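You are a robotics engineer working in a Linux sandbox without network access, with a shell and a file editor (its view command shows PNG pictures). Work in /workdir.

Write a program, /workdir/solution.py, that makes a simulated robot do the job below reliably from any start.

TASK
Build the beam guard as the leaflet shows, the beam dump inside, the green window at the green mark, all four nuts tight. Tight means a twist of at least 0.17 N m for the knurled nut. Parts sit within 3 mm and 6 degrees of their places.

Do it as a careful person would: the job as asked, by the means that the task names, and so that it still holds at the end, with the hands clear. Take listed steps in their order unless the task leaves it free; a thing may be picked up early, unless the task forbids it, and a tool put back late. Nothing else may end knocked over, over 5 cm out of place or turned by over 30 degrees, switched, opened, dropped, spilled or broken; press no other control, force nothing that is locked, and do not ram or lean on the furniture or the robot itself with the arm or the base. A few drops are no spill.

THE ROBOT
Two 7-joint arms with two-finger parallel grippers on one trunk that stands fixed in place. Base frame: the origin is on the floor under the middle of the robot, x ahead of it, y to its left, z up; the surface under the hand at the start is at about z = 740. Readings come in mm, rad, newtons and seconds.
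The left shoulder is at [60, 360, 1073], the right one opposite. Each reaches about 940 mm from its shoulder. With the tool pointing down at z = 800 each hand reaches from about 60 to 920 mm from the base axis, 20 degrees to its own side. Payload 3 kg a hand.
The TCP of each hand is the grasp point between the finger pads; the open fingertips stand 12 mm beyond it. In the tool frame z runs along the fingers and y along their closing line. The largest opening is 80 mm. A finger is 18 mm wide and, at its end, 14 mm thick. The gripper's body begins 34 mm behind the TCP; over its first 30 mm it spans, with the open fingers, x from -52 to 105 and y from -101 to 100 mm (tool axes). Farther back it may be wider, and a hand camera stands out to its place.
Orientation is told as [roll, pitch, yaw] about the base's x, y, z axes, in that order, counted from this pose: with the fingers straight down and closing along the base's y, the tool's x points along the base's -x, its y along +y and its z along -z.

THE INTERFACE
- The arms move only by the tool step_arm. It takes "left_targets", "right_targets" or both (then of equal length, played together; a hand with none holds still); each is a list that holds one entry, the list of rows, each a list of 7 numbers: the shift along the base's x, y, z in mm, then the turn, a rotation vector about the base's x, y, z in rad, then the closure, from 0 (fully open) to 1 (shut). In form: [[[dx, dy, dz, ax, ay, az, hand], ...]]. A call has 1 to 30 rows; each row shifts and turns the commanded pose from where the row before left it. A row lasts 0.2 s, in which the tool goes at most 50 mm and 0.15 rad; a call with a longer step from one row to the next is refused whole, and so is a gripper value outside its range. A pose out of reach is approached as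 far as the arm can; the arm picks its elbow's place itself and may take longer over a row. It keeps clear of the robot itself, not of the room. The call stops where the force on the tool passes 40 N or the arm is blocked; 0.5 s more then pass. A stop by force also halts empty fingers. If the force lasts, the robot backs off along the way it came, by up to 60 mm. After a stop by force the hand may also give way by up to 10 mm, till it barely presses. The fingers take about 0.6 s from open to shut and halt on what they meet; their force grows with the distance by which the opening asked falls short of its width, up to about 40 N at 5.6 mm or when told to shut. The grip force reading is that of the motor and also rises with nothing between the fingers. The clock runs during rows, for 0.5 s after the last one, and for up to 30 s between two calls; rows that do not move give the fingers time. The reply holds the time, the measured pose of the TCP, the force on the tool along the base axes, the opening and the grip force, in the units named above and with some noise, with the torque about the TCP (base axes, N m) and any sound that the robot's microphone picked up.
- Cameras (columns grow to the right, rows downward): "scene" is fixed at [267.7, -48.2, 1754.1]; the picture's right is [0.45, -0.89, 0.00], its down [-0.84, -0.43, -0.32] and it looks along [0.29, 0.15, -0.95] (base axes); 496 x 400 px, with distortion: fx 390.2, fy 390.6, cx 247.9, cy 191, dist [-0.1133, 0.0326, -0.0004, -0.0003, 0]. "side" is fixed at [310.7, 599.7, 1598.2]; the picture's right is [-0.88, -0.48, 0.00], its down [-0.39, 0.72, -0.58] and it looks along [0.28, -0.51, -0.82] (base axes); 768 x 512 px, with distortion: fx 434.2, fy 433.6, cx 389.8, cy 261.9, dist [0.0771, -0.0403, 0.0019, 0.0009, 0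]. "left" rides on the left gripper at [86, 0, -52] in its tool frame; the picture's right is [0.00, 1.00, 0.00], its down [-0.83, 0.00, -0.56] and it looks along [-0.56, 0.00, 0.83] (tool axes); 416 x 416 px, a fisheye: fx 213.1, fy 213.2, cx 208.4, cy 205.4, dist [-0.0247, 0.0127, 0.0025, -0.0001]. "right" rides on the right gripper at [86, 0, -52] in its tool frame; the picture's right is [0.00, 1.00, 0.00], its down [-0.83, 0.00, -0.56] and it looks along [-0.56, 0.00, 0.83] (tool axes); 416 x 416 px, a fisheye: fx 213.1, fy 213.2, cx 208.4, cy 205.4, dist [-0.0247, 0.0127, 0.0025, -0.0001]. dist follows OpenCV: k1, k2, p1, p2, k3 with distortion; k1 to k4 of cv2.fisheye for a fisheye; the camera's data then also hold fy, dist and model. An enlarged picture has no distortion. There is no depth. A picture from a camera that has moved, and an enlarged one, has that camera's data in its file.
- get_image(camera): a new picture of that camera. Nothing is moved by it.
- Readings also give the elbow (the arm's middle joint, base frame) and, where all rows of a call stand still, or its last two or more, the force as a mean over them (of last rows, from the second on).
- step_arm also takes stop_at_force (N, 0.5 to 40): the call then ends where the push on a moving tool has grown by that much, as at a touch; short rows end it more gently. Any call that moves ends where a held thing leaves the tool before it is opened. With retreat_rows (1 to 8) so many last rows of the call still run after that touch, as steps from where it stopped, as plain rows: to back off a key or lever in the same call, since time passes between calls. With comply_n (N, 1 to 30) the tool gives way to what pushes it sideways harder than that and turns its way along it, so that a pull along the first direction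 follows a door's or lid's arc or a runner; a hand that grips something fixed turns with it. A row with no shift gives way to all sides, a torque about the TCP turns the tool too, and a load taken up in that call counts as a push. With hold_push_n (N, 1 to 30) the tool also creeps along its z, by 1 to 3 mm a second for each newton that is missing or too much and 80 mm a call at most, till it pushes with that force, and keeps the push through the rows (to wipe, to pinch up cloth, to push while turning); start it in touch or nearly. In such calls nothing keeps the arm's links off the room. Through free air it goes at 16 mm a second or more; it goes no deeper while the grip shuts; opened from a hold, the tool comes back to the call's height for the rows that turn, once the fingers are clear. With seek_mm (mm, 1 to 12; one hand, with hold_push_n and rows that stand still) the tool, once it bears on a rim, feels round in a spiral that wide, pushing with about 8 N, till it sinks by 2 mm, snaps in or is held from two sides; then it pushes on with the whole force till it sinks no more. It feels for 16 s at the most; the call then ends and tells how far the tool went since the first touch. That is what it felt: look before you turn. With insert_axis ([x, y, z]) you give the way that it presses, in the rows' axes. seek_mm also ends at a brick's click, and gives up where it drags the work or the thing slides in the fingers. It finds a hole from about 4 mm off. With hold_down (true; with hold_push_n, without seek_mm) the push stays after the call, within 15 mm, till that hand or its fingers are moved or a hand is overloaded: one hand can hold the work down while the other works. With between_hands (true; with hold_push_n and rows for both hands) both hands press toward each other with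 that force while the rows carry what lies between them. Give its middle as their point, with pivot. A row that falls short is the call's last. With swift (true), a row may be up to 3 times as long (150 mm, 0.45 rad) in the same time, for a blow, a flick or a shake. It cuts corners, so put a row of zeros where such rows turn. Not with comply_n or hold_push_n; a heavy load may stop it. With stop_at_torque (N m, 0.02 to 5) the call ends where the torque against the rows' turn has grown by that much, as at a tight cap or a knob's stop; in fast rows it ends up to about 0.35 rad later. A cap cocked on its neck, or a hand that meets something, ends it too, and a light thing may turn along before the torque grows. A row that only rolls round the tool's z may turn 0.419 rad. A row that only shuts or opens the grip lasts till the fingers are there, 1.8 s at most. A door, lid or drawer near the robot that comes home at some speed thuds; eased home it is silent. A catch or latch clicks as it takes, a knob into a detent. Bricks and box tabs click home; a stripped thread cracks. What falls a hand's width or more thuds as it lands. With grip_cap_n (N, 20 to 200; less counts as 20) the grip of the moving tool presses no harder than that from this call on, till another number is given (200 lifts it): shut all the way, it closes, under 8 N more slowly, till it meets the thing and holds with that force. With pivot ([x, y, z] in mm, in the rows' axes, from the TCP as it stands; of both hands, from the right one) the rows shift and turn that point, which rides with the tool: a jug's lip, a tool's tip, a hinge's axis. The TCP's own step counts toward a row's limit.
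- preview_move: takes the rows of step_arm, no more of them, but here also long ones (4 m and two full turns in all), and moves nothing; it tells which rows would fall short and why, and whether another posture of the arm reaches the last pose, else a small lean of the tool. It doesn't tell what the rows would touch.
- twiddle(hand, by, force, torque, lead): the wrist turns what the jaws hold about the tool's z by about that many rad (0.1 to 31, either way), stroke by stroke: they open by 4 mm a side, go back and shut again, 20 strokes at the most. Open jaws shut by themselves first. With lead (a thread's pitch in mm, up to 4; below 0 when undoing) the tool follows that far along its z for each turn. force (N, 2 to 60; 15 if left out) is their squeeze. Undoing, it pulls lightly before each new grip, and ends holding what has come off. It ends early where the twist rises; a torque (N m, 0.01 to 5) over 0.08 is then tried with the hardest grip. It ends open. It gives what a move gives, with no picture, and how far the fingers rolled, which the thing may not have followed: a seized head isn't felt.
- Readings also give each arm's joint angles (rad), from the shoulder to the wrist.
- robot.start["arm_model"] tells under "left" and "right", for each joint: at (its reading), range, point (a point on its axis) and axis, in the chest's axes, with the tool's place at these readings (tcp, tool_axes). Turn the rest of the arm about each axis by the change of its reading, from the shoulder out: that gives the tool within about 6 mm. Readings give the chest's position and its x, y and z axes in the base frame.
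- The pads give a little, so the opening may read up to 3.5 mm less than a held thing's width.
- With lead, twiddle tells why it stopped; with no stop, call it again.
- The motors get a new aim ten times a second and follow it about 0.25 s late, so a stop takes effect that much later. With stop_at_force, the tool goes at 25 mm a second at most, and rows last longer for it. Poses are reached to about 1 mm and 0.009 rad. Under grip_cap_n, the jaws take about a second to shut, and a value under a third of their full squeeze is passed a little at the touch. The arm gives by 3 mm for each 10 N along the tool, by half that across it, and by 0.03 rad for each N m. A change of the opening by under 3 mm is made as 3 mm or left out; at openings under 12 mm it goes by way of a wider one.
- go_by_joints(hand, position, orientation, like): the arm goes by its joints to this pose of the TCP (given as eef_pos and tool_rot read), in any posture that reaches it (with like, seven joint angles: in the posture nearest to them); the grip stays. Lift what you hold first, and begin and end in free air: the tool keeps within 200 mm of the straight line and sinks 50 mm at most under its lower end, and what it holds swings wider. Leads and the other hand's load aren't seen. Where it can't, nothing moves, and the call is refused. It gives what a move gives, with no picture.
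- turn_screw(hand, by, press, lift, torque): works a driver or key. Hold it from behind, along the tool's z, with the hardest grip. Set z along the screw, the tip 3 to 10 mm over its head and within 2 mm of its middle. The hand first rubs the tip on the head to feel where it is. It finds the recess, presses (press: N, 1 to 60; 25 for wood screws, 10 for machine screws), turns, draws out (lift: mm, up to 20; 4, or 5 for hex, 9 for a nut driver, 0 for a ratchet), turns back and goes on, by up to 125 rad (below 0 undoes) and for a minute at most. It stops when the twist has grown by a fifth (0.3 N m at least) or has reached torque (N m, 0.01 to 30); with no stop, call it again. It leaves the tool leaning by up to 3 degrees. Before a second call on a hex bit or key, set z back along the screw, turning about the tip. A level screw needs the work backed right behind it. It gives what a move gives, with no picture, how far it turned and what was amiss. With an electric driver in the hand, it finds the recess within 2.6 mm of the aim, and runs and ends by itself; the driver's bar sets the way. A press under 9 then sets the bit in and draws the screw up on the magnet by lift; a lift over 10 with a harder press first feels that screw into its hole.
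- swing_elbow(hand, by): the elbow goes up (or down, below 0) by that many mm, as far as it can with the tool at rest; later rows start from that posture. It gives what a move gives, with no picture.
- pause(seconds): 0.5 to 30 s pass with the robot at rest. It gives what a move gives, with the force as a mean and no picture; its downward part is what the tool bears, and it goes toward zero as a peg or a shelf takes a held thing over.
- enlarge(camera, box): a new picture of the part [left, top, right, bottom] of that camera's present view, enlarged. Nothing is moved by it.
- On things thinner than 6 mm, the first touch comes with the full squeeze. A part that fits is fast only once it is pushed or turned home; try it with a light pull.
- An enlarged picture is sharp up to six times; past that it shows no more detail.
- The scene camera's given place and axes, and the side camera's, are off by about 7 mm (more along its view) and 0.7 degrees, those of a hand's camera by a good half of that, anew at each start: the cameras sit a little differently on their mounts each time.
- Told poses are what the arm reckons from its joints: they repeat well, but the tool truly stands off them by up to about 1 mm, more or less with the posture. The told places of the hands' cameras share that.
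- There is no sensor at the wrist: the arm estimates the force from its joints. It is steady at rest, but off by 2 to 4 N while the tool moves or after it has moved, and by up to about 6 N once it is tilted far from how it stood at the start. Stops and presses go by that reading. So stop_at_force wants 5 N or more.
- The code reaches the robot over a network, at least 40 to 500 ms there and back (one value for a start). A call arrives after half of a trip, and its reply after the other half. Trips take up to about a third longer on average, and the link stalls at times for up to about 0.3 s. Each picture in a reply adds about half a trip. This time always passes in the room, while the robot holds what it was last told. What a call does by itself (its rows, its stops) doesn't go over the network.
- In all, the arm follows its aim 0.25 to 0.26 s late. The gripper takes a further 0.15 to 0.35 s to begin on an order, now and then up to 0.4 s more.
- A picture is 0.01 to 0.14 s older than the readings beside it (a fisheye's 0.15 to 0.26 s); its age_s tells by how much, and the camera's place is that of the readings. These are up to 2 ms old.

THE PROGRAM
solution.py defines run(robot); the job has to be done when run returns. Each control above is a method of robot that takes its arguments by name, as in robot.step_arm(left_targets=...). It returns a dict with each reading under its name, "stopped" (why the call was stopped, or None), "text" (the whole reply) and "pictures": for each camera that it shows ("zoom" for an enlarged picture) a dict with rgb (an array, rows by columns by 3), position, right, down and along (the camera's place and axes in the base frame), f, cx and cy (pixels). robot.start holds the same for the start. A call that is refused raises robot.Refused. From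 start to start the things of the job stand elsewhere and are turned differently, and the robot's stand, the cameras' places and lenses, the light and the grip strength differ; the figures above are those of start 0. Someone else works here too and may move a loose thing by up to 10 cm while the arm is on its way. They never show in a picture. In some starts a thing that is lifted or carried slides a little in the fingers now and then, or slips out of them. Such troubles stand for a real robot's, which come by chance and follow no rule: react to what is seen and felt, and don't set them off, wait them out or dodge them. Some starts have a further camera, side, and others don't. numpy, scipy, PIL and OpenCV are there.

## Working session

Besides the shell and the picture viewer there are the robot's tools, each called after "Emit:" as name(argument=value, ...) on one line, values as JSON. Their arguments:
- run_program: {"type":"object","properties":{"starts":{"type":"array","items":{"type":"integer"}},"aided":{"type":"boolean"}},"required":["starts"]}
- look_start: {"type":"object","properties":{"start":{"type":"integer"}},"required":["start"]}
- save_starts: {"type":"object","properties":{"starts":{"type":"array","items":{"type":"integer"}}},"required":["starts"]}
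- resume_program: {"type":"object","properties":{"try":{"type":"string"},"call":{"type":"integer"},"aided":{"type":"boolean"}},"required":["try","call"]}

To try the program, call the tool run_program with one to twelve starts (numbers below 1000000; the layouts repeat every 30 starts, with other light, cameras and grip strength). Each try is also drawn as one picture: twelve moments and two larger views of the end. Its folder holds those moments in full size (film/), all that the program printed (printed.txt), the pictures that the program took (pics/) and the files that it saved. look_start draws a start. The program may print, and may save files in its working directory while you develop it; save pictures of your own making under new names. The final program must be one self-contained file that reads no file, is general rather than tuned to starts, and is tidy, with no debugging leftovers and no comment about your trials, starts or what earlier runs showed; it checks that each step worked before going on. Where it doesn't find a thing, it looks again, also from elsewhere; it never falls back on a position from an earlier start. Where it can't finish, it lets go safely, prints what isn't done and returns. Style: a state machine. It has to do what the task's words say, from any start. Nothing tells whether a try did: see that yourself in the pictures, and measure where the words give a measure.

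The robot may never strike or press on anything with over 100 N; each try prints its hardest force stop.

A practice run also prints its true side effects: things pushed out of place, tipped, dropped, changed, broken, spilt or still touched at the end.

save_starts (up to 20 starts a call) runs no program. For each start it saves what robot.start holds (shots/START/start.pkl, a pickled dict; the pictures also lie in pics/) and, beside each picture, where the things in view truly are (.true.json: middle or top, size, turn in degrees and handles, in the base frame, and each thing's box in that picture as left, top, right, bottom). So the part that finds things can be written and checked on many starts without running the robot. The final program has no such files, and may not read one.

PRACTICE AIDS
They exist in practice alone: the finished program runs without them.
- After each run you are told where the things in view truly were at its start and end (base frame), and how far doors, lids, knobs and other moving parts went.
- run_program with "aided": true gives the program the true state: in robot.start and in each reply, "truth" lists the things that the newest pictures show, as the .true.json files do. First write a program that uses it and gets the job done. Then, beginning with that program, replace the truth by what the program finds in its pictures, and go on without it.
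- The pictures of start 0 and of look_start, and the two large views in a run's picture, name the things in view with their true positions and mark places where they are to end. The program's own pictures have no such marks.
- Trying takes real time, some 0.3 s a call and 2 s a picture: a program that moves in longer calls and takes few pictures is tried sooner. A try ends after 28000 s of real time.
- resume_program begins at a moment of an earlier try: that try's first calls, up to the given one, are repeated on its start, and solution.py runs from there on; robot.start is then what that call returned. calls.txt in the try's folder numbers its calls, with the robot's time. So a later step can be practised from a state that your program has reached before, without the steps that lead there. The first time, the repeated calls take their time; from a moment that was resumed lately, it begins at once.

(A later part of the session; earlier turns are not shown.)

View /workdir/tmp/a.png

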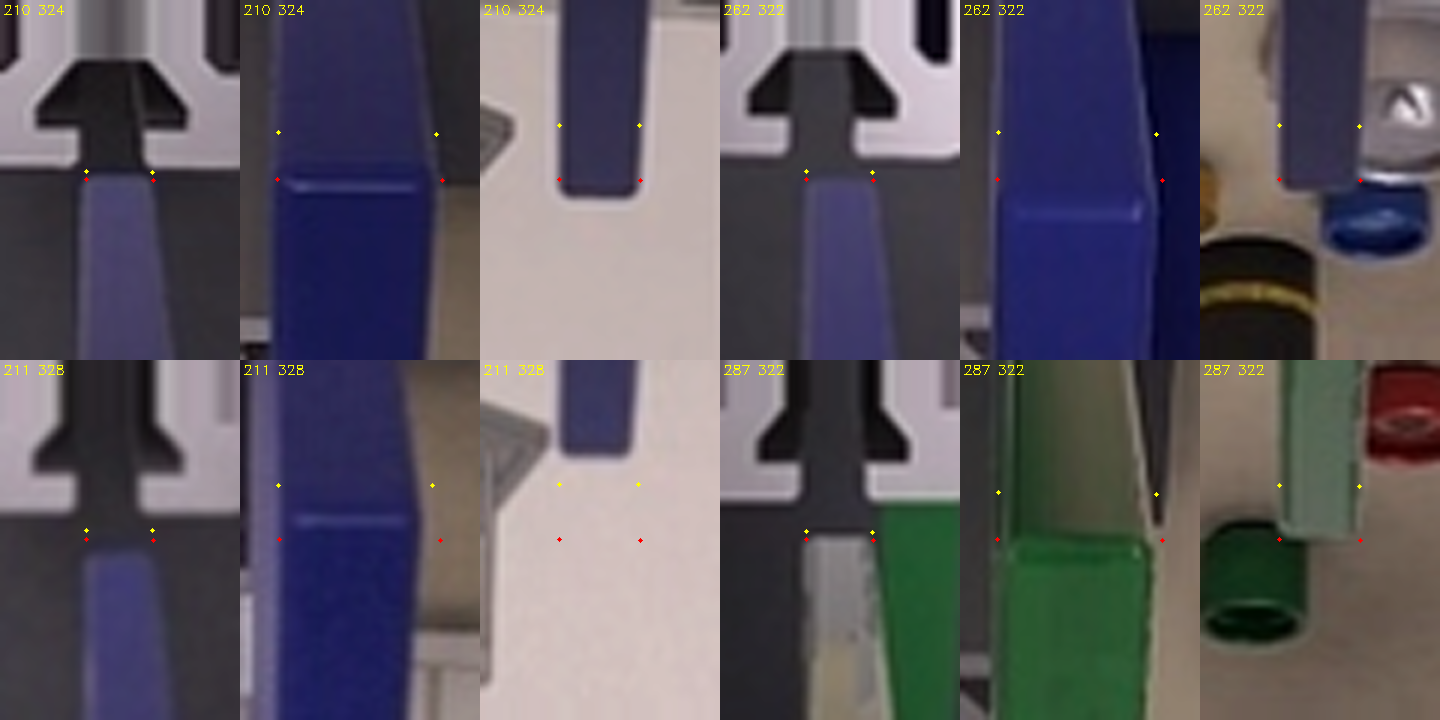

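```bash
cd /workdir && wc -l src/*.py
```

```text
  114 src/a_geometry.py
  224 src/b_vision.py
  151 src/c_kit.py
  157 src/d_arm.py
  126 src/e_bench.py
  132 src/f_plan.py
  394 src/g_job.py
   21 src/y_ex.py
   71 src/z_dev.py
 1390 total
```

```bash
cd /workdir && cat src/a_geometry.py src/b_vision.py
```

```text
"""Builds the beam guard: dump, posts, panels, window, roof, nuts.

Lengths are in mm, angles in rad. Poses are 4 x 4 matrices with z up: a part's origin is the middle of its top, a hand's
is its TCP, with the fingers closing along y and the camera on the -x side.
"""
from dataclasses import dataclass
from enum import Enum, auto
from functools import cache
from itertools import groupby, product
from typing import Callable

import cv2
import numpy as np
from numpy.linalg import inv, norm
from scipy import fft
from scipy.spatial.transform import Rotation

TABLE = 740.0
QUARTER = np.pi / 2


# ---------------------------------------------------------------- geometry

def frame(x=0.0, y=0.0, z=0.0, yaw=0.0, pitch=0.0, roll=0.0):
    pose = np.eye(4)
    pose[:3, :3] = Rotation.from_euler("xyz", [roll, pitch, yaw]).as_matrix()
    pose[:3, 3] = x, y, z
    return pose


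def twist(step):
    pose = frame(*step[:3])
    pose[:3, :3] = Rotation.from_rotvec(step[3:]).as_matrix()
    return pose


def untwist(pose):
    return np.r_[pose[:3, 3], Rotation.from_matrix(pose[:3, :3]).as_rotvec()]


def apply(pose, points):
    return np.asarray(points, float) @ pose[:3, :3].T + pose[:3, 3]


def raised(pose, dz):
    return frame(z=dz) @ pose


def at_height(pose, z):
    return raised(pose, z - pose[2, 3])


def yaw_of(pose):
    return np.arctan2(pose[1, 0] - pose[0, 1], pose[0, 0] + pose[1, 1])


def tilt_of(pose):
    return np.arccos(np.clip(pose[2, 2], -1, 1))


def apart(a, b):
    return norm(a[:2, 3] - b[:2, 3])


def wrap(angle, period=2 * np.pi):
    return (angle + period / 2) % period - period / 2


def unit(v):
    return v / np.maximum(norm(v, axis=-1, keepdims=True), 1e-9)


def corners(half):
    return np.array(list(product((-1, 1), repeat=3))) * np.asarray(half, float)


@dataclass
class Solid:
    """A box whose edges along z are rounded."""
    pose: np.ndarray
    half: tuple
    radius: float = 0.0

    def moved(self, pose):
        return Solid(pose @ self.pose, self.half, self.radius)

    def distance(self, points):
        out = np.abs((points - self.pose[:3, 3]) @ self.pose[:3, :3]) - self.half
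        aside = norm(np.maximum(out[..., :2] + self.radius, 0), axis=-1) - self.radius
        return np.where(out[..., 2] > 0, np.hypot(np.maximum(aside, 0), out[..., 2]), aside)

    def hides(self, points, eye):
        origin = (eye - self.pose[:3, 3]) @ self.pose[:3, :3]
        ray = (points - eye) @ self.pose[:3, :3]
        ray[np.abs(ray) < 1e-9] = 1e-9
        half = np.array(self.half) - 0.15 * self.radius * np.array([1, 1, 0])
        a, b = (-half - origin) / ray, (half - origin) / ray
        enter, leave = np.minimum(a, b).max(1), np.maximum(a, b).min(1)
        return (enter < leave) & (leave > 0) & (enter < 1 - 4 / norm(ray, axis=1))

    def skin(self, pitch=8.0):
        axes = [np.linspace(-h, h, int(2 * h / pitch) + 2) for h in self.half]
        points = np.stack(np.meshgrid(*axes), -1).reshape(-1, 3)
        points = points[(np.abs(points) >= np.array(self.half) - 1e-6).any(1)]
        core = np.clip(points[:, :2], self.radius - np.array(self.half[:2]), np.array(self.half[:2]) - self.radius)
        out = points[:, :2] - core
        points[:, :2] = core + unit(out) * np.minimum(norm(out, axis=1, keepdims=True), self.radius)
        return apply(self.pose, points)


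def upright(x, y, low, high, hx, hy, radius=0.0):
    return Solid(frame(x, y, (low + high) / 2), (hx, hy, (high - low) / 2), radius)


# ---------------------------------------------------------------- edge models
# An edge model has one row for each point: place, direction, and the tone of colour that grows to its left.

ANY = np.zeros(3)
LIGHT = np.ones(3) / 3
DARK = -LIGHT
RED = np.array([1.0, -0.5, -0.5])
GREEN = np.array([-0.5, 1.0, -0.5])
BLUE = np.array([-0.5, -0.5, 1.0])
YELLOW = -BLUE


def line(a, b, tone, pitch=3.0):
    a, b = np.array(a, float), np.array(b, float)
    n = max(1, round(norm(b - a) / pitch))
    along = (np.arange(n)[:, None] + 0.5) / n
    return np.hstack([a + along * (b - a), np.tile(np.r_[unit(b - a), tone], (n, 1))])


def polygon(xy, z, tone, pitch=3.0):
    return np.vstack([line([*xy[i - 1], z], [*xy[i], z], tone, pitch) for i in range(len(xy))])


def rectangle(x, y, hx, hy):
    return [(x - hx, y - hy), (x + hx, y - hy), (x + hx, y + hy), (x - hx, y + hy)]


def circle(x, y, z, r, tone, n=36):
    a = (np.arange(n) + 0.5) * 2 * np.pi / n
    c, s = np.cos(a), np.sin(a)
    return np.column_stack([x + r * c, y + r * s, z + 0 * a, -s, c, 0 * a, np.tile(tone, (n, 1))])


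def flanks(x, y, low, high, r, eye, tone, pitch=3.0):
    d = eye[:2] - (x, y)
    toward, aside = np.arctan2(d[1], d[0]), np.arccos(r / max(norm(d), r))
    right, left = ((x + r * np.cos(toward + s * aside), y + r * np.sin(toward + s * aside)) for s in (1, -1))
    return np.vstack([line([*right, low], [*right, high], tone, pitch), line([*left, high], [*left, low], tone, pitch)])


def block(half, top, eye, tone, pitch, creases=False):
    """The outline of a box as the eye sees it, and on request the edges within that outline."""
    half, middle = np.array(half, float), np.array([0, 0, top - half[2]])
    faces = [sign * axis for axis in np.eye(3) for sign in (1, -1)]
    shown = [(eye - middle) @ face > half @ np.abs(face) for face in faces]
    edges = [np.empty((0, 9))]
    for (i, face), (j, other) in product(enumerate(faces), repeat=2):
        if shown[i] and face @ other == 0 and (not shown[j] or (creases and i < j)):
            at, along = middle + (face + other) * half, np.cross(face, other) * (half - 0.7)
            edges.append(line(at - along, at + along, ANY if shown[j] else tone, min(pitch, norm(along) / (5 if creases else 2))))
    return np.vstack(edges)


def drum(r, low, high, eye, tone, n=48):
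    """The outline of a cylinder as the eye sees it."""
    edges = [flanks(0, 0, low + 1, high - 1, r, eye, tone, 2)] if norm(eye[:2]) > r + 0.3 * abs(eye[2]) else []
    for z, up in ((high, 1), (low, -1)):
        rim = circle(0, 0, z, r, tone, n)
        wall = ((eye - rim[:, :3])[:, :2] * rim[:, :2]).sum(1) > 0
        cap = (eye[2] - z) * up > 0
        rim[:, 3:6] *= up if cap else -up
        edges.append(rim[wall != cap])
    return np.vstack(edges)


def moved(pose, edges):
    return np.hstack([apply(pose, edges[:, :3]), edges[:, 3:6] @ pose[:3, :3].T, edges[:, 6:]])


# ---------------------------------------------------------------- pictures

MOUNT = frame(-86.4, 0, 52.0, QUARTER) @ frame(roll=np.pi - np.arcsin(0.5627))


class View:
    """An undistorted picture, in the logarithm of its colours, from a hand's camera."""

    def __init__(self, log, f, centre, hand, mount):
        self.log, self.f, self.centre, self.hand = log, f, np.array(centre), hand
        self.pose = hand @ mount
        self.screen = []     # the solids of the hand that were in the way

    @property
    def eye(self):
        return self.pose[:3, 3]

    def project(self, points):
        q = (points - self.eye) @ self.pose[:3, :3]
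        return q[..., :2] / np.maximum(q[..., 2:], 1e-3) * self.f + self.centre

    def shows(self, points):
        at = self.project(points)
        return np.minimum(at, self.log.shape[1::-1] - at).min(-1) > 3

    def sample(self, points, blur=0.0):
        grid = np.clip(self.project(points) - 0.5, -9, 9999).astype(np.float32).reshape(len(points), -1, 2)
        log = cv2.GaussianBlur(self.log, (0, 0), blur) if blur > 0.6 else self.log
        return cv2.remap(log, grid, None, cv2.INTER_LINEAR, borderMode=cv2.BORDER_REPLICATE).reshape(points.shape)


def stitch(tiles, mount):
    """Joins overlapping views that were taken from one place."""
    f = tiles[0].f
    low = np.min([-tile.centre / tile.f for tile in tiles], 0)
    high = np.max([(tile.log.shape[1::-1] - tile.centre) / tile.f for tile in tiles], 0)
    rays = np.stack(np.meshgrid(*(np.arange(a + 0.5 / f, b, 1 / f) for a, b in zip(low, high))), -1)
    total, weights = 0, 0
    for tile in tiles:
        at = (rays * tile.f + tile.centre).astype(np.float32)
        weight = np.maximum(np.minimum(at, tile.log.shape[1::-1] - at).min(-1, keepdims=True), 1e-6)
        total += weight * cv2.remap(tile.log, at - 0.5, None, cv2.INTER_LINEAR, borderMode=cv2.BORDER_REPLICATE)
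        weights += weight
    return View((total / weights).astype(np.float32), f, -low * f, tiles[0].hand, mount)


def match_edges(view, shape, pose, reach, solids):
    """For each visible point of the shape: where it is, which way is across, how far off the nearest edge in the picture
    lies, how clear that edge is, and the size of a pixel there."""
    edges = moved(pose, shape(apply(inv(pose), view.eye)))
    edges = edges[view.shows(edges[:, :3])]
    for solid in [*solids, *view.screen]:
        edges = edges[~solid.hides(edges[:, :3], view.eye)]
    if len(edges) == 0:
        return np.empty((0, 9))
    points, along, tone = edges[:, :3], edges[:, 3:6], edges[:, 6:]
    ray = points - view.eye
    side = unit(np.cross(along, ray))
    pixel = (ray @ view.pose[:3, 2]) ** 2 / norm(ray, axis=1) / view.f
    half = np.maximum(reach, 2.5 * pixel)
    n = int(np.clip(np.ceil(np.median(half / pixel) / 0.8), 4, 24))
    across = (np.arange(-n - 3, n + 4) * (half / n)[:, None])[:, :, None, None] * side[:, None, None]
    ahead = (np.arange(-2, 3) * np.maximum(pixel, 0.2)[:, None])[:, None, :, None] * unit(np.cross(ray, side))[:, None, None]
    profile = view.sample(points[:, None, None] + across + ahead).mean(2)
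    slope = (2 * (profile[:, 3:-1] - profile[:, 1:-3]) + profile[:, 4:] - profile[:, :-4]) / 3
    rise = np.where(tone.any(1)[:, None], (slope * tone[:, None]).sum(2), norm(slope, axis=2) / 1.7)
    peaks = np.where((rise[:, 1:-1] >= rise[:, :-2]) & (rise[:, 1:-1] > rise[:, 2:]), rise[:, 1:-1], -1)
    i, k = np.arange(len(edges)), np.argmax(peaks * np.exp(-0.7 * (np.arange(-n, n + 1) / n) ** 2), 1)
    a, b, c = rise[i, k], rise[i, k + 1], rise[i, k + 2]
    offset = (k - n + np.clip(0.5 * (a - c) / np.minimum(a - 2 * b + c, -1e-9), -0.5, 0.5)) * half / n
    return np.column_stack([points, side, offset, np.clip(peaks[i, k] / 0.06 - 0.5, 0, 1), pixel])


def leverage(matches, pose):
    """How far each matched point moves across its edge for a small step of the pose."""
    normal = matches[:, 3:6] @ pose[:3, :3]
    return np.hstack([normal, np.cross(apply(inv(pose), matches[:, :3]), normal)])


def solve(jacobian, matches, reach, error, spread):
    """A robust step toward the edges, held back by a prior, and the share of the points that then lie on an edge."""
    offset, weight, pixel = matches[:, 6:].T
    scale, firm = np.maximum(reach / 3, 0.7 * pixel), 1 / np.maximum(spread, 1e-7) ** 2
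    step = np.zeros(len(spread))
    for soft in (4, 2, 1, 1, 1):
        w = weight / (1 + ((jacobian @ step - offset) / (soft * scale)) ** 2) ** 2 / (3 * scale) ** 2
        step = np.linalg.solve(jacobian.T @ (w[:, None] * jacobian) + np.diag(firm), jacobian.T @ (w * offset) - firm * error)
    return step, np.mean(weight * (np.abs(jacobian @ step - offset) < np.maximum(max(0.4, reach / 3), pixel)))


def fit(views, shape, guess, spread, reaches, solids=()):
    """The pose near the guess at which the shape lies on the pictures' edges, and its support from 0 to 1."""
    pose, support = guess, 0.0
    for reach in reaches:
        matches = np.vstack([match_edges(view, shape, pose, reach, solids) for view in views])
        if len(matches) < 20:
            return guess, 0.0
        step, support = solve(leverage(matches, pose), matches, reach, untwist(inv(guess) @ pose), np.array(spread))
        pose = pose @ twist(step)
    return pose, support


def fit_mount(views, shape, pose):
    """Finds where the camera sits on its hand from views of one level thing. Gives that, the thing's pose and the support."""
    error, spread = np.eye(4), np.array([50, 50, 0, 0, 0, 1, 3, 3, 3, 0.006, 0.006, 0.006])
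    for reach in (10, 8, 5, 3, 1.5, 1, 0.7):
        for view in views:
            view.pose = view.hand @ MOUNT @ error
        matches = [match_edges(view, shape, pose, reach, ()) for view in views]
        jacobian = np.vstack([np.hstack([leverage(m, pose), -leverage(m, view.pose)]) for m, view in zip(matches, views)])
        step, support = solve(jacobian, np.vstack(matches), reach, np.r_[np.zeros(6), untwist(error)], spread)
        pose, error = pose @ twist(step[:6]), error @ twist(step[6:])
    return MOUNT @ error, pose, support


def level_grid(area, z, cell):
    x, y = np.meshgrid(np.arange(area[0], area[2], cell), np.arange(area[1], area[3], cell), indexing="ij")
    return np.stack([x, y, np.full_like(x, z)], -1)


def scan(view, edges, kind, area, count):
    """The places and turns in the area at which a flat edge model best matches the view, the best first."""
    z, radius, cell = np.median(edges[:, 2]), norm(edges[:, :2], axis=1).max(), kind.cell
    grid = level_grid(np.array(area) + radius * np.array([-1, -1, 1, 1]), z, cell)
    colour, shown = view.sample(grid, 0.4 * cell * view.f / (view.eye[2] - z)), view.shows(grid)
    if kind.paint is not None:
        painted = ((colour - np.median(colour[shown], 0)) @ kind.paint > 0.25).astype(np.uint8)
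        shown &= cv2.dilate(painted, np.ones((5, 5))) > 0
    slope = (cv2.Sobel(colour, -1, 0, 1) + 1j * cv2.Sobel(colour, -1, 1, 0)) * shown[..., None] / 4
    size, layers = [fft.next_fast_len(n) for n in shown.shape], []
    for tone in np.unique(edges[:, 6:], axis=0):
        power = 1 if tone.any() else 2
        field = slope @ tone if tone.any() else (slope ** 2).mean(2)
        field /= np.maximum(np.abs(field), 0.12 ** power)
        layers.append((edges[(edges[:, 6:] == tone).all(1)], power, fft.fft2(field.astype(np.complex64), size)))
    yaws = np.linspace(0, kind.period, max(1, round(kind.period * radius / cell / 2)), endpoint=False)
    best, best_yaw = np.zeros(size), np.zeros(size)
    for yaw in yaws:
        spectrum = 0
        for part, power, field in layers:
            at = (part[:, 0] + 1j * part[:, 1]) * np.exp(1j * yaw) / cell
            stamp = np.zeros(size, np.complex64)
            np.add.at(stamp, (np.round(at.real).astype(int), np.round(at.imag).astype(int)),
                      (1j * (part[:, 3] + 1j * part[:, 4]) * np.exp(1j * yaw)) ** power)
            spectrum = spectrum + field * fft.fft2(stamp).conj()
        score = fft.ifft2(spectrum).real / len(edges)
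        best_yaw[score > best] = yaw
        best = np.maximum(best, score)
    rim = int(radius / cell)
    best, best_yaw, grid = (a[rim:len(shown) - rim, rim:shown.shape[1] - rim] for a in (best, best_yaw, grid))
    peaks = np.argwhere((best > 0.2) & (best == cv2.dilate(np.ascontiguousarray(best), np.ones((11, 11)))))
    peaks = sorted(map(tuple, peaks), key=lambda peak: -best[peak])[:count]
    return [(frame(*grid[peak][:2], 0, best_yaw[peak]), best[peak]) for peak in peaks]
```

```bash
cd /workdir && cat src/c_kit.py src/d_arm.py
```

```text
# ---------------------------------------------------------------- the kit

PLATE_TOP = TABLE + 14
RODS = [(62, 62), (-62, 62), (-62, -62), (62, -62)]
ROD_TOP = 125.0
SLOT = [(3.1, 15), (3.1, 11.8), (7.05, 11.8), (7.05, 9.95), (3.4, 5.9), (-3.4, 5.9), (-7.05, 9.95), (-7.05, 11.8),
        (-3.1, 11.8), (-3.1, 15), (-12, 15), (-14.1, 14.1), (-15, 12)]
QUARTERS = [frame(yaw=k * QUARTER) for k in range(4)]
PROFILE = np.vstack([polygon([apply(turn, [x, y, 0])[:2] for turn in QUARTERS for x, y in SLOT], 0, ANY, 2),
                     circle(0, 0, 0, 3.4, DARK, 12)])
MARK = polygon(rectangle(0, -76, 40, 6), 0, GREEN)


def rod_shape(eye):
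    return np.vstack([flanks(0, 0, 30, ROD_TOP - 18, 3, eye, ANY, 8), flanks(0, 0, ROD_TOP - 15, ROD_TOP - 2, 3, eye, ANY, 2),
                      circle(0, 0, ROD_TOP, 2, ANY, 10)])


def base_shape(eye):
    return np.vstack([block((88, 88, 7), 0, eye, DARK, 6), MARK,
                      *(moved(frame(x, y), rod_shape(eye - (x, y, 0))) for x, y in RODS)])


def dump_shape(eye):
    edges = [drum(20, -36, 0, eye, RED)]
    if eye[2] > 0:
        edges.append(circle(0, 0, 0, 13, DARK, 24))
    return np.vstack(edges)


def post_shape(eye):
    edges = [PROFILE if eye[2] > 0 else np.empty((0, 9))]
    for turn in QUARTERS:
        ahead, aside, _ = eye @ turn[:3, :3]
        if ahead > 15 + 0.2 * abs(eye[2]):
            face = [line([15, y, -108], [15, y, -2], ANY, 8) for y in (-3.1, 3.1)]
            face += [line([15, 4 * s, -110], [15, 12 * s, -110], ANY, 1.5) for s in (-1, 1)]
            edges.append(moved(turn, np.vstack(face)))
        if (ahead > 15) != (aside > 15):
            rounding = flanks(12, 12, -108, -2, 3, np.array([ahead, aside]), ANY, 6)
            edges.append(moved(turn, rounding[rounding[:, :2].sum(1) > 24]))
    return np.vstack(edges)


def roof_shape(eye):
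    return np.vstack([block((79, 79, 2.5), -26, eye, YELLOW, 6), drum(25, -26, 0, eye, BLUE),
                      *(circle(x, y, -26, 4, ANY, 8) for x, y in RODS)])


def nut_shape(eye):
    knurl, collar = upright(0, 0, -10, 0, 12, 12, 12), drum(7, -14, -10, eye, DARK, 30)
    edges = [drum(12.15, -10, 0, eye, DARK, 60), collar[~knurl.hides(collar[:, :3], eye) & (collar[:, 2] < -11)]]
    if eye[2] > 0:
        edges.append(circle(0, 0, 0, 3.25, ANY, 12))
    return np.vstack(edges)


def leaflet_shape(eye):
    face = [(-96.5, -210, 0), (0, -210, 265), (0, 210, 265), (-96.5, 210, 0)]
    return np.vstack([line(face[i - 1], face[i], ANY, 10) for i in range(4)])


@dataclass(eq=False)
class Kind:
    name: str
    shape: Callable          # its edge model, given the eye's place
    outline: np.ndarray      # a flat edge model to scan for
    cell: float              # the grid of that scan
    solids: list
    top: float               # the height of its origin while it waits to be used
    period: float            # the turn after which it is the same again; 0 if it is round
    width: float = 0.0       # between the fingers
    play: float = 0.0        # left between it and each open finger
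    depth: float = 0.0       # of the TCP under its top
    sure: float = 0.42       # the support from which it counts as seen
    paint: np.ndarray = None  # a tone that it must show
    patch: np.ndarray = None  # points that have its colour

    @property
    def opening(self):
        return self.width + 2 * self.play

    def turns(self):
        return [frame(yaw=yaw) for yaw in np.arange(0, 6.28, self.period or np.pi / 12)]

    def grip(self, lean):
        """The pose of the hand on the part."""
        return frame(z=-self.depth - 6, pitch=lean) @ frame(z=6)

    def like(self, pose, other):
        """The same part, with its pose told so that it is turned about as the other pose is."""
        angle = yaw_of(inv(pose) @ other)
        return pose @ frame(yaw=angle - wrap(angle, self.period) if self.period else angle)


def pane_kind(name, tone):
    outline = np.vstack([line([-53, y, 0], [53, y, 0], ANY) for y in (-2.5, 2.5)])
    return Kind(name, lambda eye: block((53, 2.5, 52), 0, eye, tone, 4, creases=True), outline, 1.5,
                [upright(0, 0, -104, 0, 53, 2.5)], TABLE + 110, np.pi, 5, 9, 3, 0.3, tone,
                line([-50, 0, -1], [50, 0, -1], ANY)[:, :3])


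BASE = Kind("base", base_shape, np.vstack([polygon(rectangle(0, 0, 88, 88), 0, DARK, 6), MARK]), 3.5,
            [upright(0, 0, -14, 0, 88, 88), *(upright(x, y, 0, ROD_TOP, 3, 3, 3) for x, y in RODS)], PLATE_TOP, 2 * np.pi)
DUMP = Kind("beam dump", dump_shape, np.vstack([circle(0, 0, 0, 20, RED), circle(0, 0, 0, 13, DARK, 18)]), 2,
            [upright(0, 0, -36, 0, 20, 20, 20)], TABLE + 36, 0, 40, 9, 8, 0.4, RED, circle(0, 0, 0, 16, ANY)[:, :3])
POST = Kind("post", post_shape, PROFILE, 1.25, [upright(0, 0, -110, 0, 15, 15, 3)], TABLE + 110, QUARTER, 30, 10, 4)
PANEL, WINDOW = pane_kind("blue panel", BLUE), pane_kind("green window", GREEN)
ROOF = Kind("roof", roof_shape, polygon(rectangle(0, 0, 79, 79), -26, YELLOW, 6), 3,
            [upright(0, 0, -31, -26, 79, 79), upright(0, 0, -26, 0, 25, 25, 25)], TABLE + 31, QUARTER, 50, 10, 7)
NUT = Kind("nut", nut_shape, circle(0, 0, -3, 12.5, DARK), 2, [upright(0, 0, -14, 0, 12.5, 12.5, 12.5)], TABLE + 14, 0, 24, 7.5, -2, 0.3,
           None, circle(0, 0, -5, 7, ANY)[:, :3])
LEAFLET = Kind("leaflet", leaflet_shape,
               np.vstack([line([-96.5, 210, 0], [-96.5, -210, 0], BLUE, 8),
                          *(line([-96.5, y - 25, 0], [-96.5, y + 25, 0], BLUE, 4) for y in (-240, 240))]), 5,
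               [Solid(frame(-48.2, 0, 132.5, pitch=0.349) @ frame(75), (75, 210, 141))], TABLE, 2 * np.pi)


@dataclass(eq=False)
class Seat:
    """A part's place on the base, and how far above it the part begins to engage."""
    kind: Kind
    pose: np.ndarray
    entry: float


STEPS = [[Seat(DUMP, frame(z=30), 6)],
         [Seat(POST, frame(x, y, 105), 130) for x, y in RODS],
         [Seat(PANEL, turn @ frame(0, -62, 104), 105) for turn in QUARTERS[1:]],
         [Seat(WINDOW, frame(0, -62, 104), 105)],
         [Seat(ROOF, frame(z=136), 20)],
         [Seat(NUT, frame(x, y, 124), 15) for x, y in RODS]]
SEATS = [seat for step in STEPS for seat in step]


@dataclass(eq=False)
class Thing:
    kind: Kind
    pose: np.ndarray
    shifted: bool = False    # has been moved to a free spot

    def solids(self):
        return [solid.moved(self.pose) for solid in self.kind.solids]

    def skin(self):
        return np.vstack([solid.skin() for solid in self.solids()])

    def corners(self):
        return np.vstack([apply(solid.pose, corners(solid.half)) for solid in self.solids()])


# ---------------------------------------------------------------- the arms

class Setback(Exception):
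    """A step did not work out."""


HAND = [upright(0, 0, 34, 100, 31, 101, 10), upright(41, 0, 34, 85, 11, 22), upright(-70, 0, 34, 80, 35, 18),
        upright(0, 0, 100, 135, 45, 90, 45), upright(0, 0, 135, 260, 52, 52, 52)]
HAND_SKIN = np.vstack([solid.skin() for solid in HAND])


def fingers(gap):
    return [finger for s in (-1, 1) for finger in (upright(0, s * (gap / 2 + 7), -12, 8, 9, 7),
                                                   upright(0, s * (gap / 2 + 15), 8, 34, 10, 11))]


@cache
def hand_skin(gap):
    return np.vstack([HAND_SKIN, *(finger.skin(5) for finger in fingers(gap))])


class Arm:
    def __init__(self, robot, side):
        model = robot.start["arm_model"][side]
        self.robot, self.side, self.lens = robot, side, robot.start["pictures"][side]
        self.shoulder = np.add(robot.start["chest position"], model["point"][0])
        self.roll_middle = np.mean(model["range"][6]) * np.sign(model["axis"][6][2])
        self.roll_limit = np.ptp(model["range"][6]) / 2 - 0.3
        self.outward = np.sign(self.shoulder[1])
        self.mount, self.calibrated, self.closure = MOUNT, False, 0.0
        self.load = None     # the held thing, with its pose in the hand
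        self.read(robot.start)
        self.aim = self.pose

    def read(self, reply):
        self.pose = frame(*reply[self.side + "_eef_pos"], *reply[self.side + "_tool_rot"][::-1])
        self.gap = reply[self.side + "_finger_gap"]

    def middle_yaw(self, pose):
        """The yaw of the hand at this place with the last joint in the middle of its range."""
        x, y, _ = apply(pose, [0, 0, 207]) - self.shoulder
        return np.arctan2(y, x) + self.roll_middle

    def roll(self, pose):
        return wrap(yaw_of(pose) - self.middle_yaw(pose))

    def span_slack(self, pose):
        """By how much the wrist lies within the arm's reach, as far as the elbow and the wrist's bend allow."""
        wrist = (apply(pose, [0, 0, 207]) - self.shoulder) @ pose[:3, :3]
        span = np.hypot(norm(wrist[:2]) - 88, wrist[2])
        forearm = np.arccos(np.clip((span ** 2 + 393 ** 2 - 327 ** 2) / (2 * 393 * span), -1, 1)) + 0.21
        bend = np.arctan2(norm(wrist[:2]) - 88, -wrist[2]) - forearm
        return min(706 - span, span - 235, 400 * (bend + 0.3))

    def slack(self, pose):
        return min(self.span_slack(pose), 200 * (self.roll_limit - abs(self.roll(pose))))

    def within_reach(self, pose):
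        for _ in range(40):
            if self.span_slack(pose) < 0:
                out = pose[:2, 3] - self.shoulder[:2]
                pose = frame(*unit(out) * 5 * np.sign(550 - norm(out))) @ pose
        return pose

    def path(self, start, goal, step, turn):
        """Poses along the straight way, which turns the way round that the last joint allows."""
        yaws = [self.middle_yaw(pose) + self.roll(pose) for pose in (start, goal)]
        leans = [untwist(frame(yaw=-yaw) @ pose)[3:] for yaw, pose in zip(yaws, (start, goal))]
        shift, angle = goal[:3, 3] - start[:3, 3], np.hypot(yaws[1] - yaws[0], norm(leans[1] - leans[0]))
        n = int(max(1, np.ceil(norm(shift) / step), np.ceil(angle / turn)))
        return [frame(*(start[:3, 3] + t * shift), (1 - t) * yaws[0] + t * yaws[1])
                @ twist(np.r_[0, 0, 0, (1 - t) * leans[0] + t * leans[1]]) for t in np.linspace(0, 1, n + 1)]

    def move(self, goal, step=40.0, turn=0.14, rest=0, **stops):
        """Goes straight to the goal. Tells whether one of the given stops ended the move."""
        poses = self.path(self.aim, goal, step, turn)
        rows = [[*(b - a)[:3, 3].tolist(), *untwist(b @ inv(a))[3:].tolist(), self.closure] for a, b in zip(poses, poses[1:])]
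        rows += [[0] * 6 + [self.closure]] * rest
        for first in range(0, len(rows), 30):
            reply = self.robot.step_arm(**{self.side + "_targets": [rows[first:first + 30]]}, **stops)
            self.read(reply)
            short = any("out of reach" in key for key in reply)
            if reply["stopped"] or short:
                break
        else:
            error = untwist(inv(goal) @ self.pose)
            self.aim = goal @ twist(0.2 * error) if norm(error[:3]) < 3 else self.pose
            return False
        self.aim = self.pose
        if short or "asked" not in reply["stopped"]:
            raise Setback(f"the {self.side} arm was held up ({reply['stopped'] or 'out of reach'})")
        if "stop_at_force" in stops:
            way = unit((goal - poses[0])[:3, 3])
            self.aim = frame(*way * (way @ (self.pose - goal)[:3, 3])) @ goal
        return True

    def lower(self, goal, force, step=3.0):
        """Goes down gently, and tells how far above the goal it met something. A touch counts when it repeats."""
        touch = np.inf
        while self.move(goal, step, stop_at_force=force):
            above = self.pose[2, 3] - goal[2, 3]
            if above > touch - 1.5 or above < 1.5:
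                return above
            touch = above
            self.move(raised(goal, above + 3))
        return 0.0

    def settle(self, goal):
        for _ in range(3):
            self.move(goal, step=12, rest=2)
            if apart(self.pose, goal) < 0.4:
                break
            self.aim = self.aim @ twist(0.6 * untwist(inv(self.aim) @ self.pose))

    def open_to(self, gap):
        self.closure = float(np.clip(1 - gap / 80, 0, 1))
        self.move(self.aim, rest=1)

    def holds(self, kind):
        return -3.5 < self.gap - kind.width < 2

    def solids(self, load=True):
        """What hides things from the hand's camera."""
        own = [HAND[0], *fingers(self.gap), *(self.load.solids() if load and self.load else [])]
        return [solid.moved(self.pose) for solid in own]

    def skin(self):
        return np.vstack([hand_skin(round(self.gap)), *([self.load.skin()] if self.load else [])])

    def window(self, low, high):
        """An enlarged picture between two directions of view, given as tangents."""
        rays = np.stack(np.meshgrid(*np.linspace(low, high, 5).T), -1)
        radius = np.maximum(norm(rays, axis=-1, keepdims=True), 1e-9)
        angle = np.arctan(radius)
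        at = rays / radius * angle * np.polyval([*self.lens["dist"][::-1], 1], angle ** 2) * self.lens["f"]
        at += (self.lens["cx"], self.lens["cy"])
        box = np.clip([at[:, 0, 0].max(), at[0, :, 1].max(), at[:, -1, 0].min(), at[-1, :, 1].min()], 0, len(self.lens["rgb"]))
        picture = self.robot.enlarge(camera=self.side, box=[round(edge) for edge in box])["pictures"]["zoom"]
        hand = self.pose.copy()
        axes = np.column_stack([picture[name] for name in ("right", "down", "along")])
        hand[:3, :3] = Rotation.from_matrix(axes @ MOUNT[:3, :3].T).as_matrix()
        log = np.log(picture["rgb"].astype(np.float32) + 12)
        view = View(log, picture["f"], (picture["cx"], picture["cy"]), hand, self.mount)
        view.screen = self.solids()
        return view

    def look(self, points, margin):
        """An enlarged picture that shows the points and so many mm round them."""
        seen = apply(inv(self.pose @ self.mount), points)
        depth = np.maximum(seen[:, 2:], 20)
        low, high = ((seen[:, :2] - margin) / depth).min(0), ((seen[:, :2] + margin) / depth).max(0)
        return self.window(np.clip(low, -1.3, 0.7), np.clip(high, -0.9, (1.3, 0.95)))

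    def overview(self):
        return stitch([self.window((x, y), (x + 1, y + 1)) for x in (-0.95, -0.05) for y in (-1.2, -0.6)], self.mount)
```

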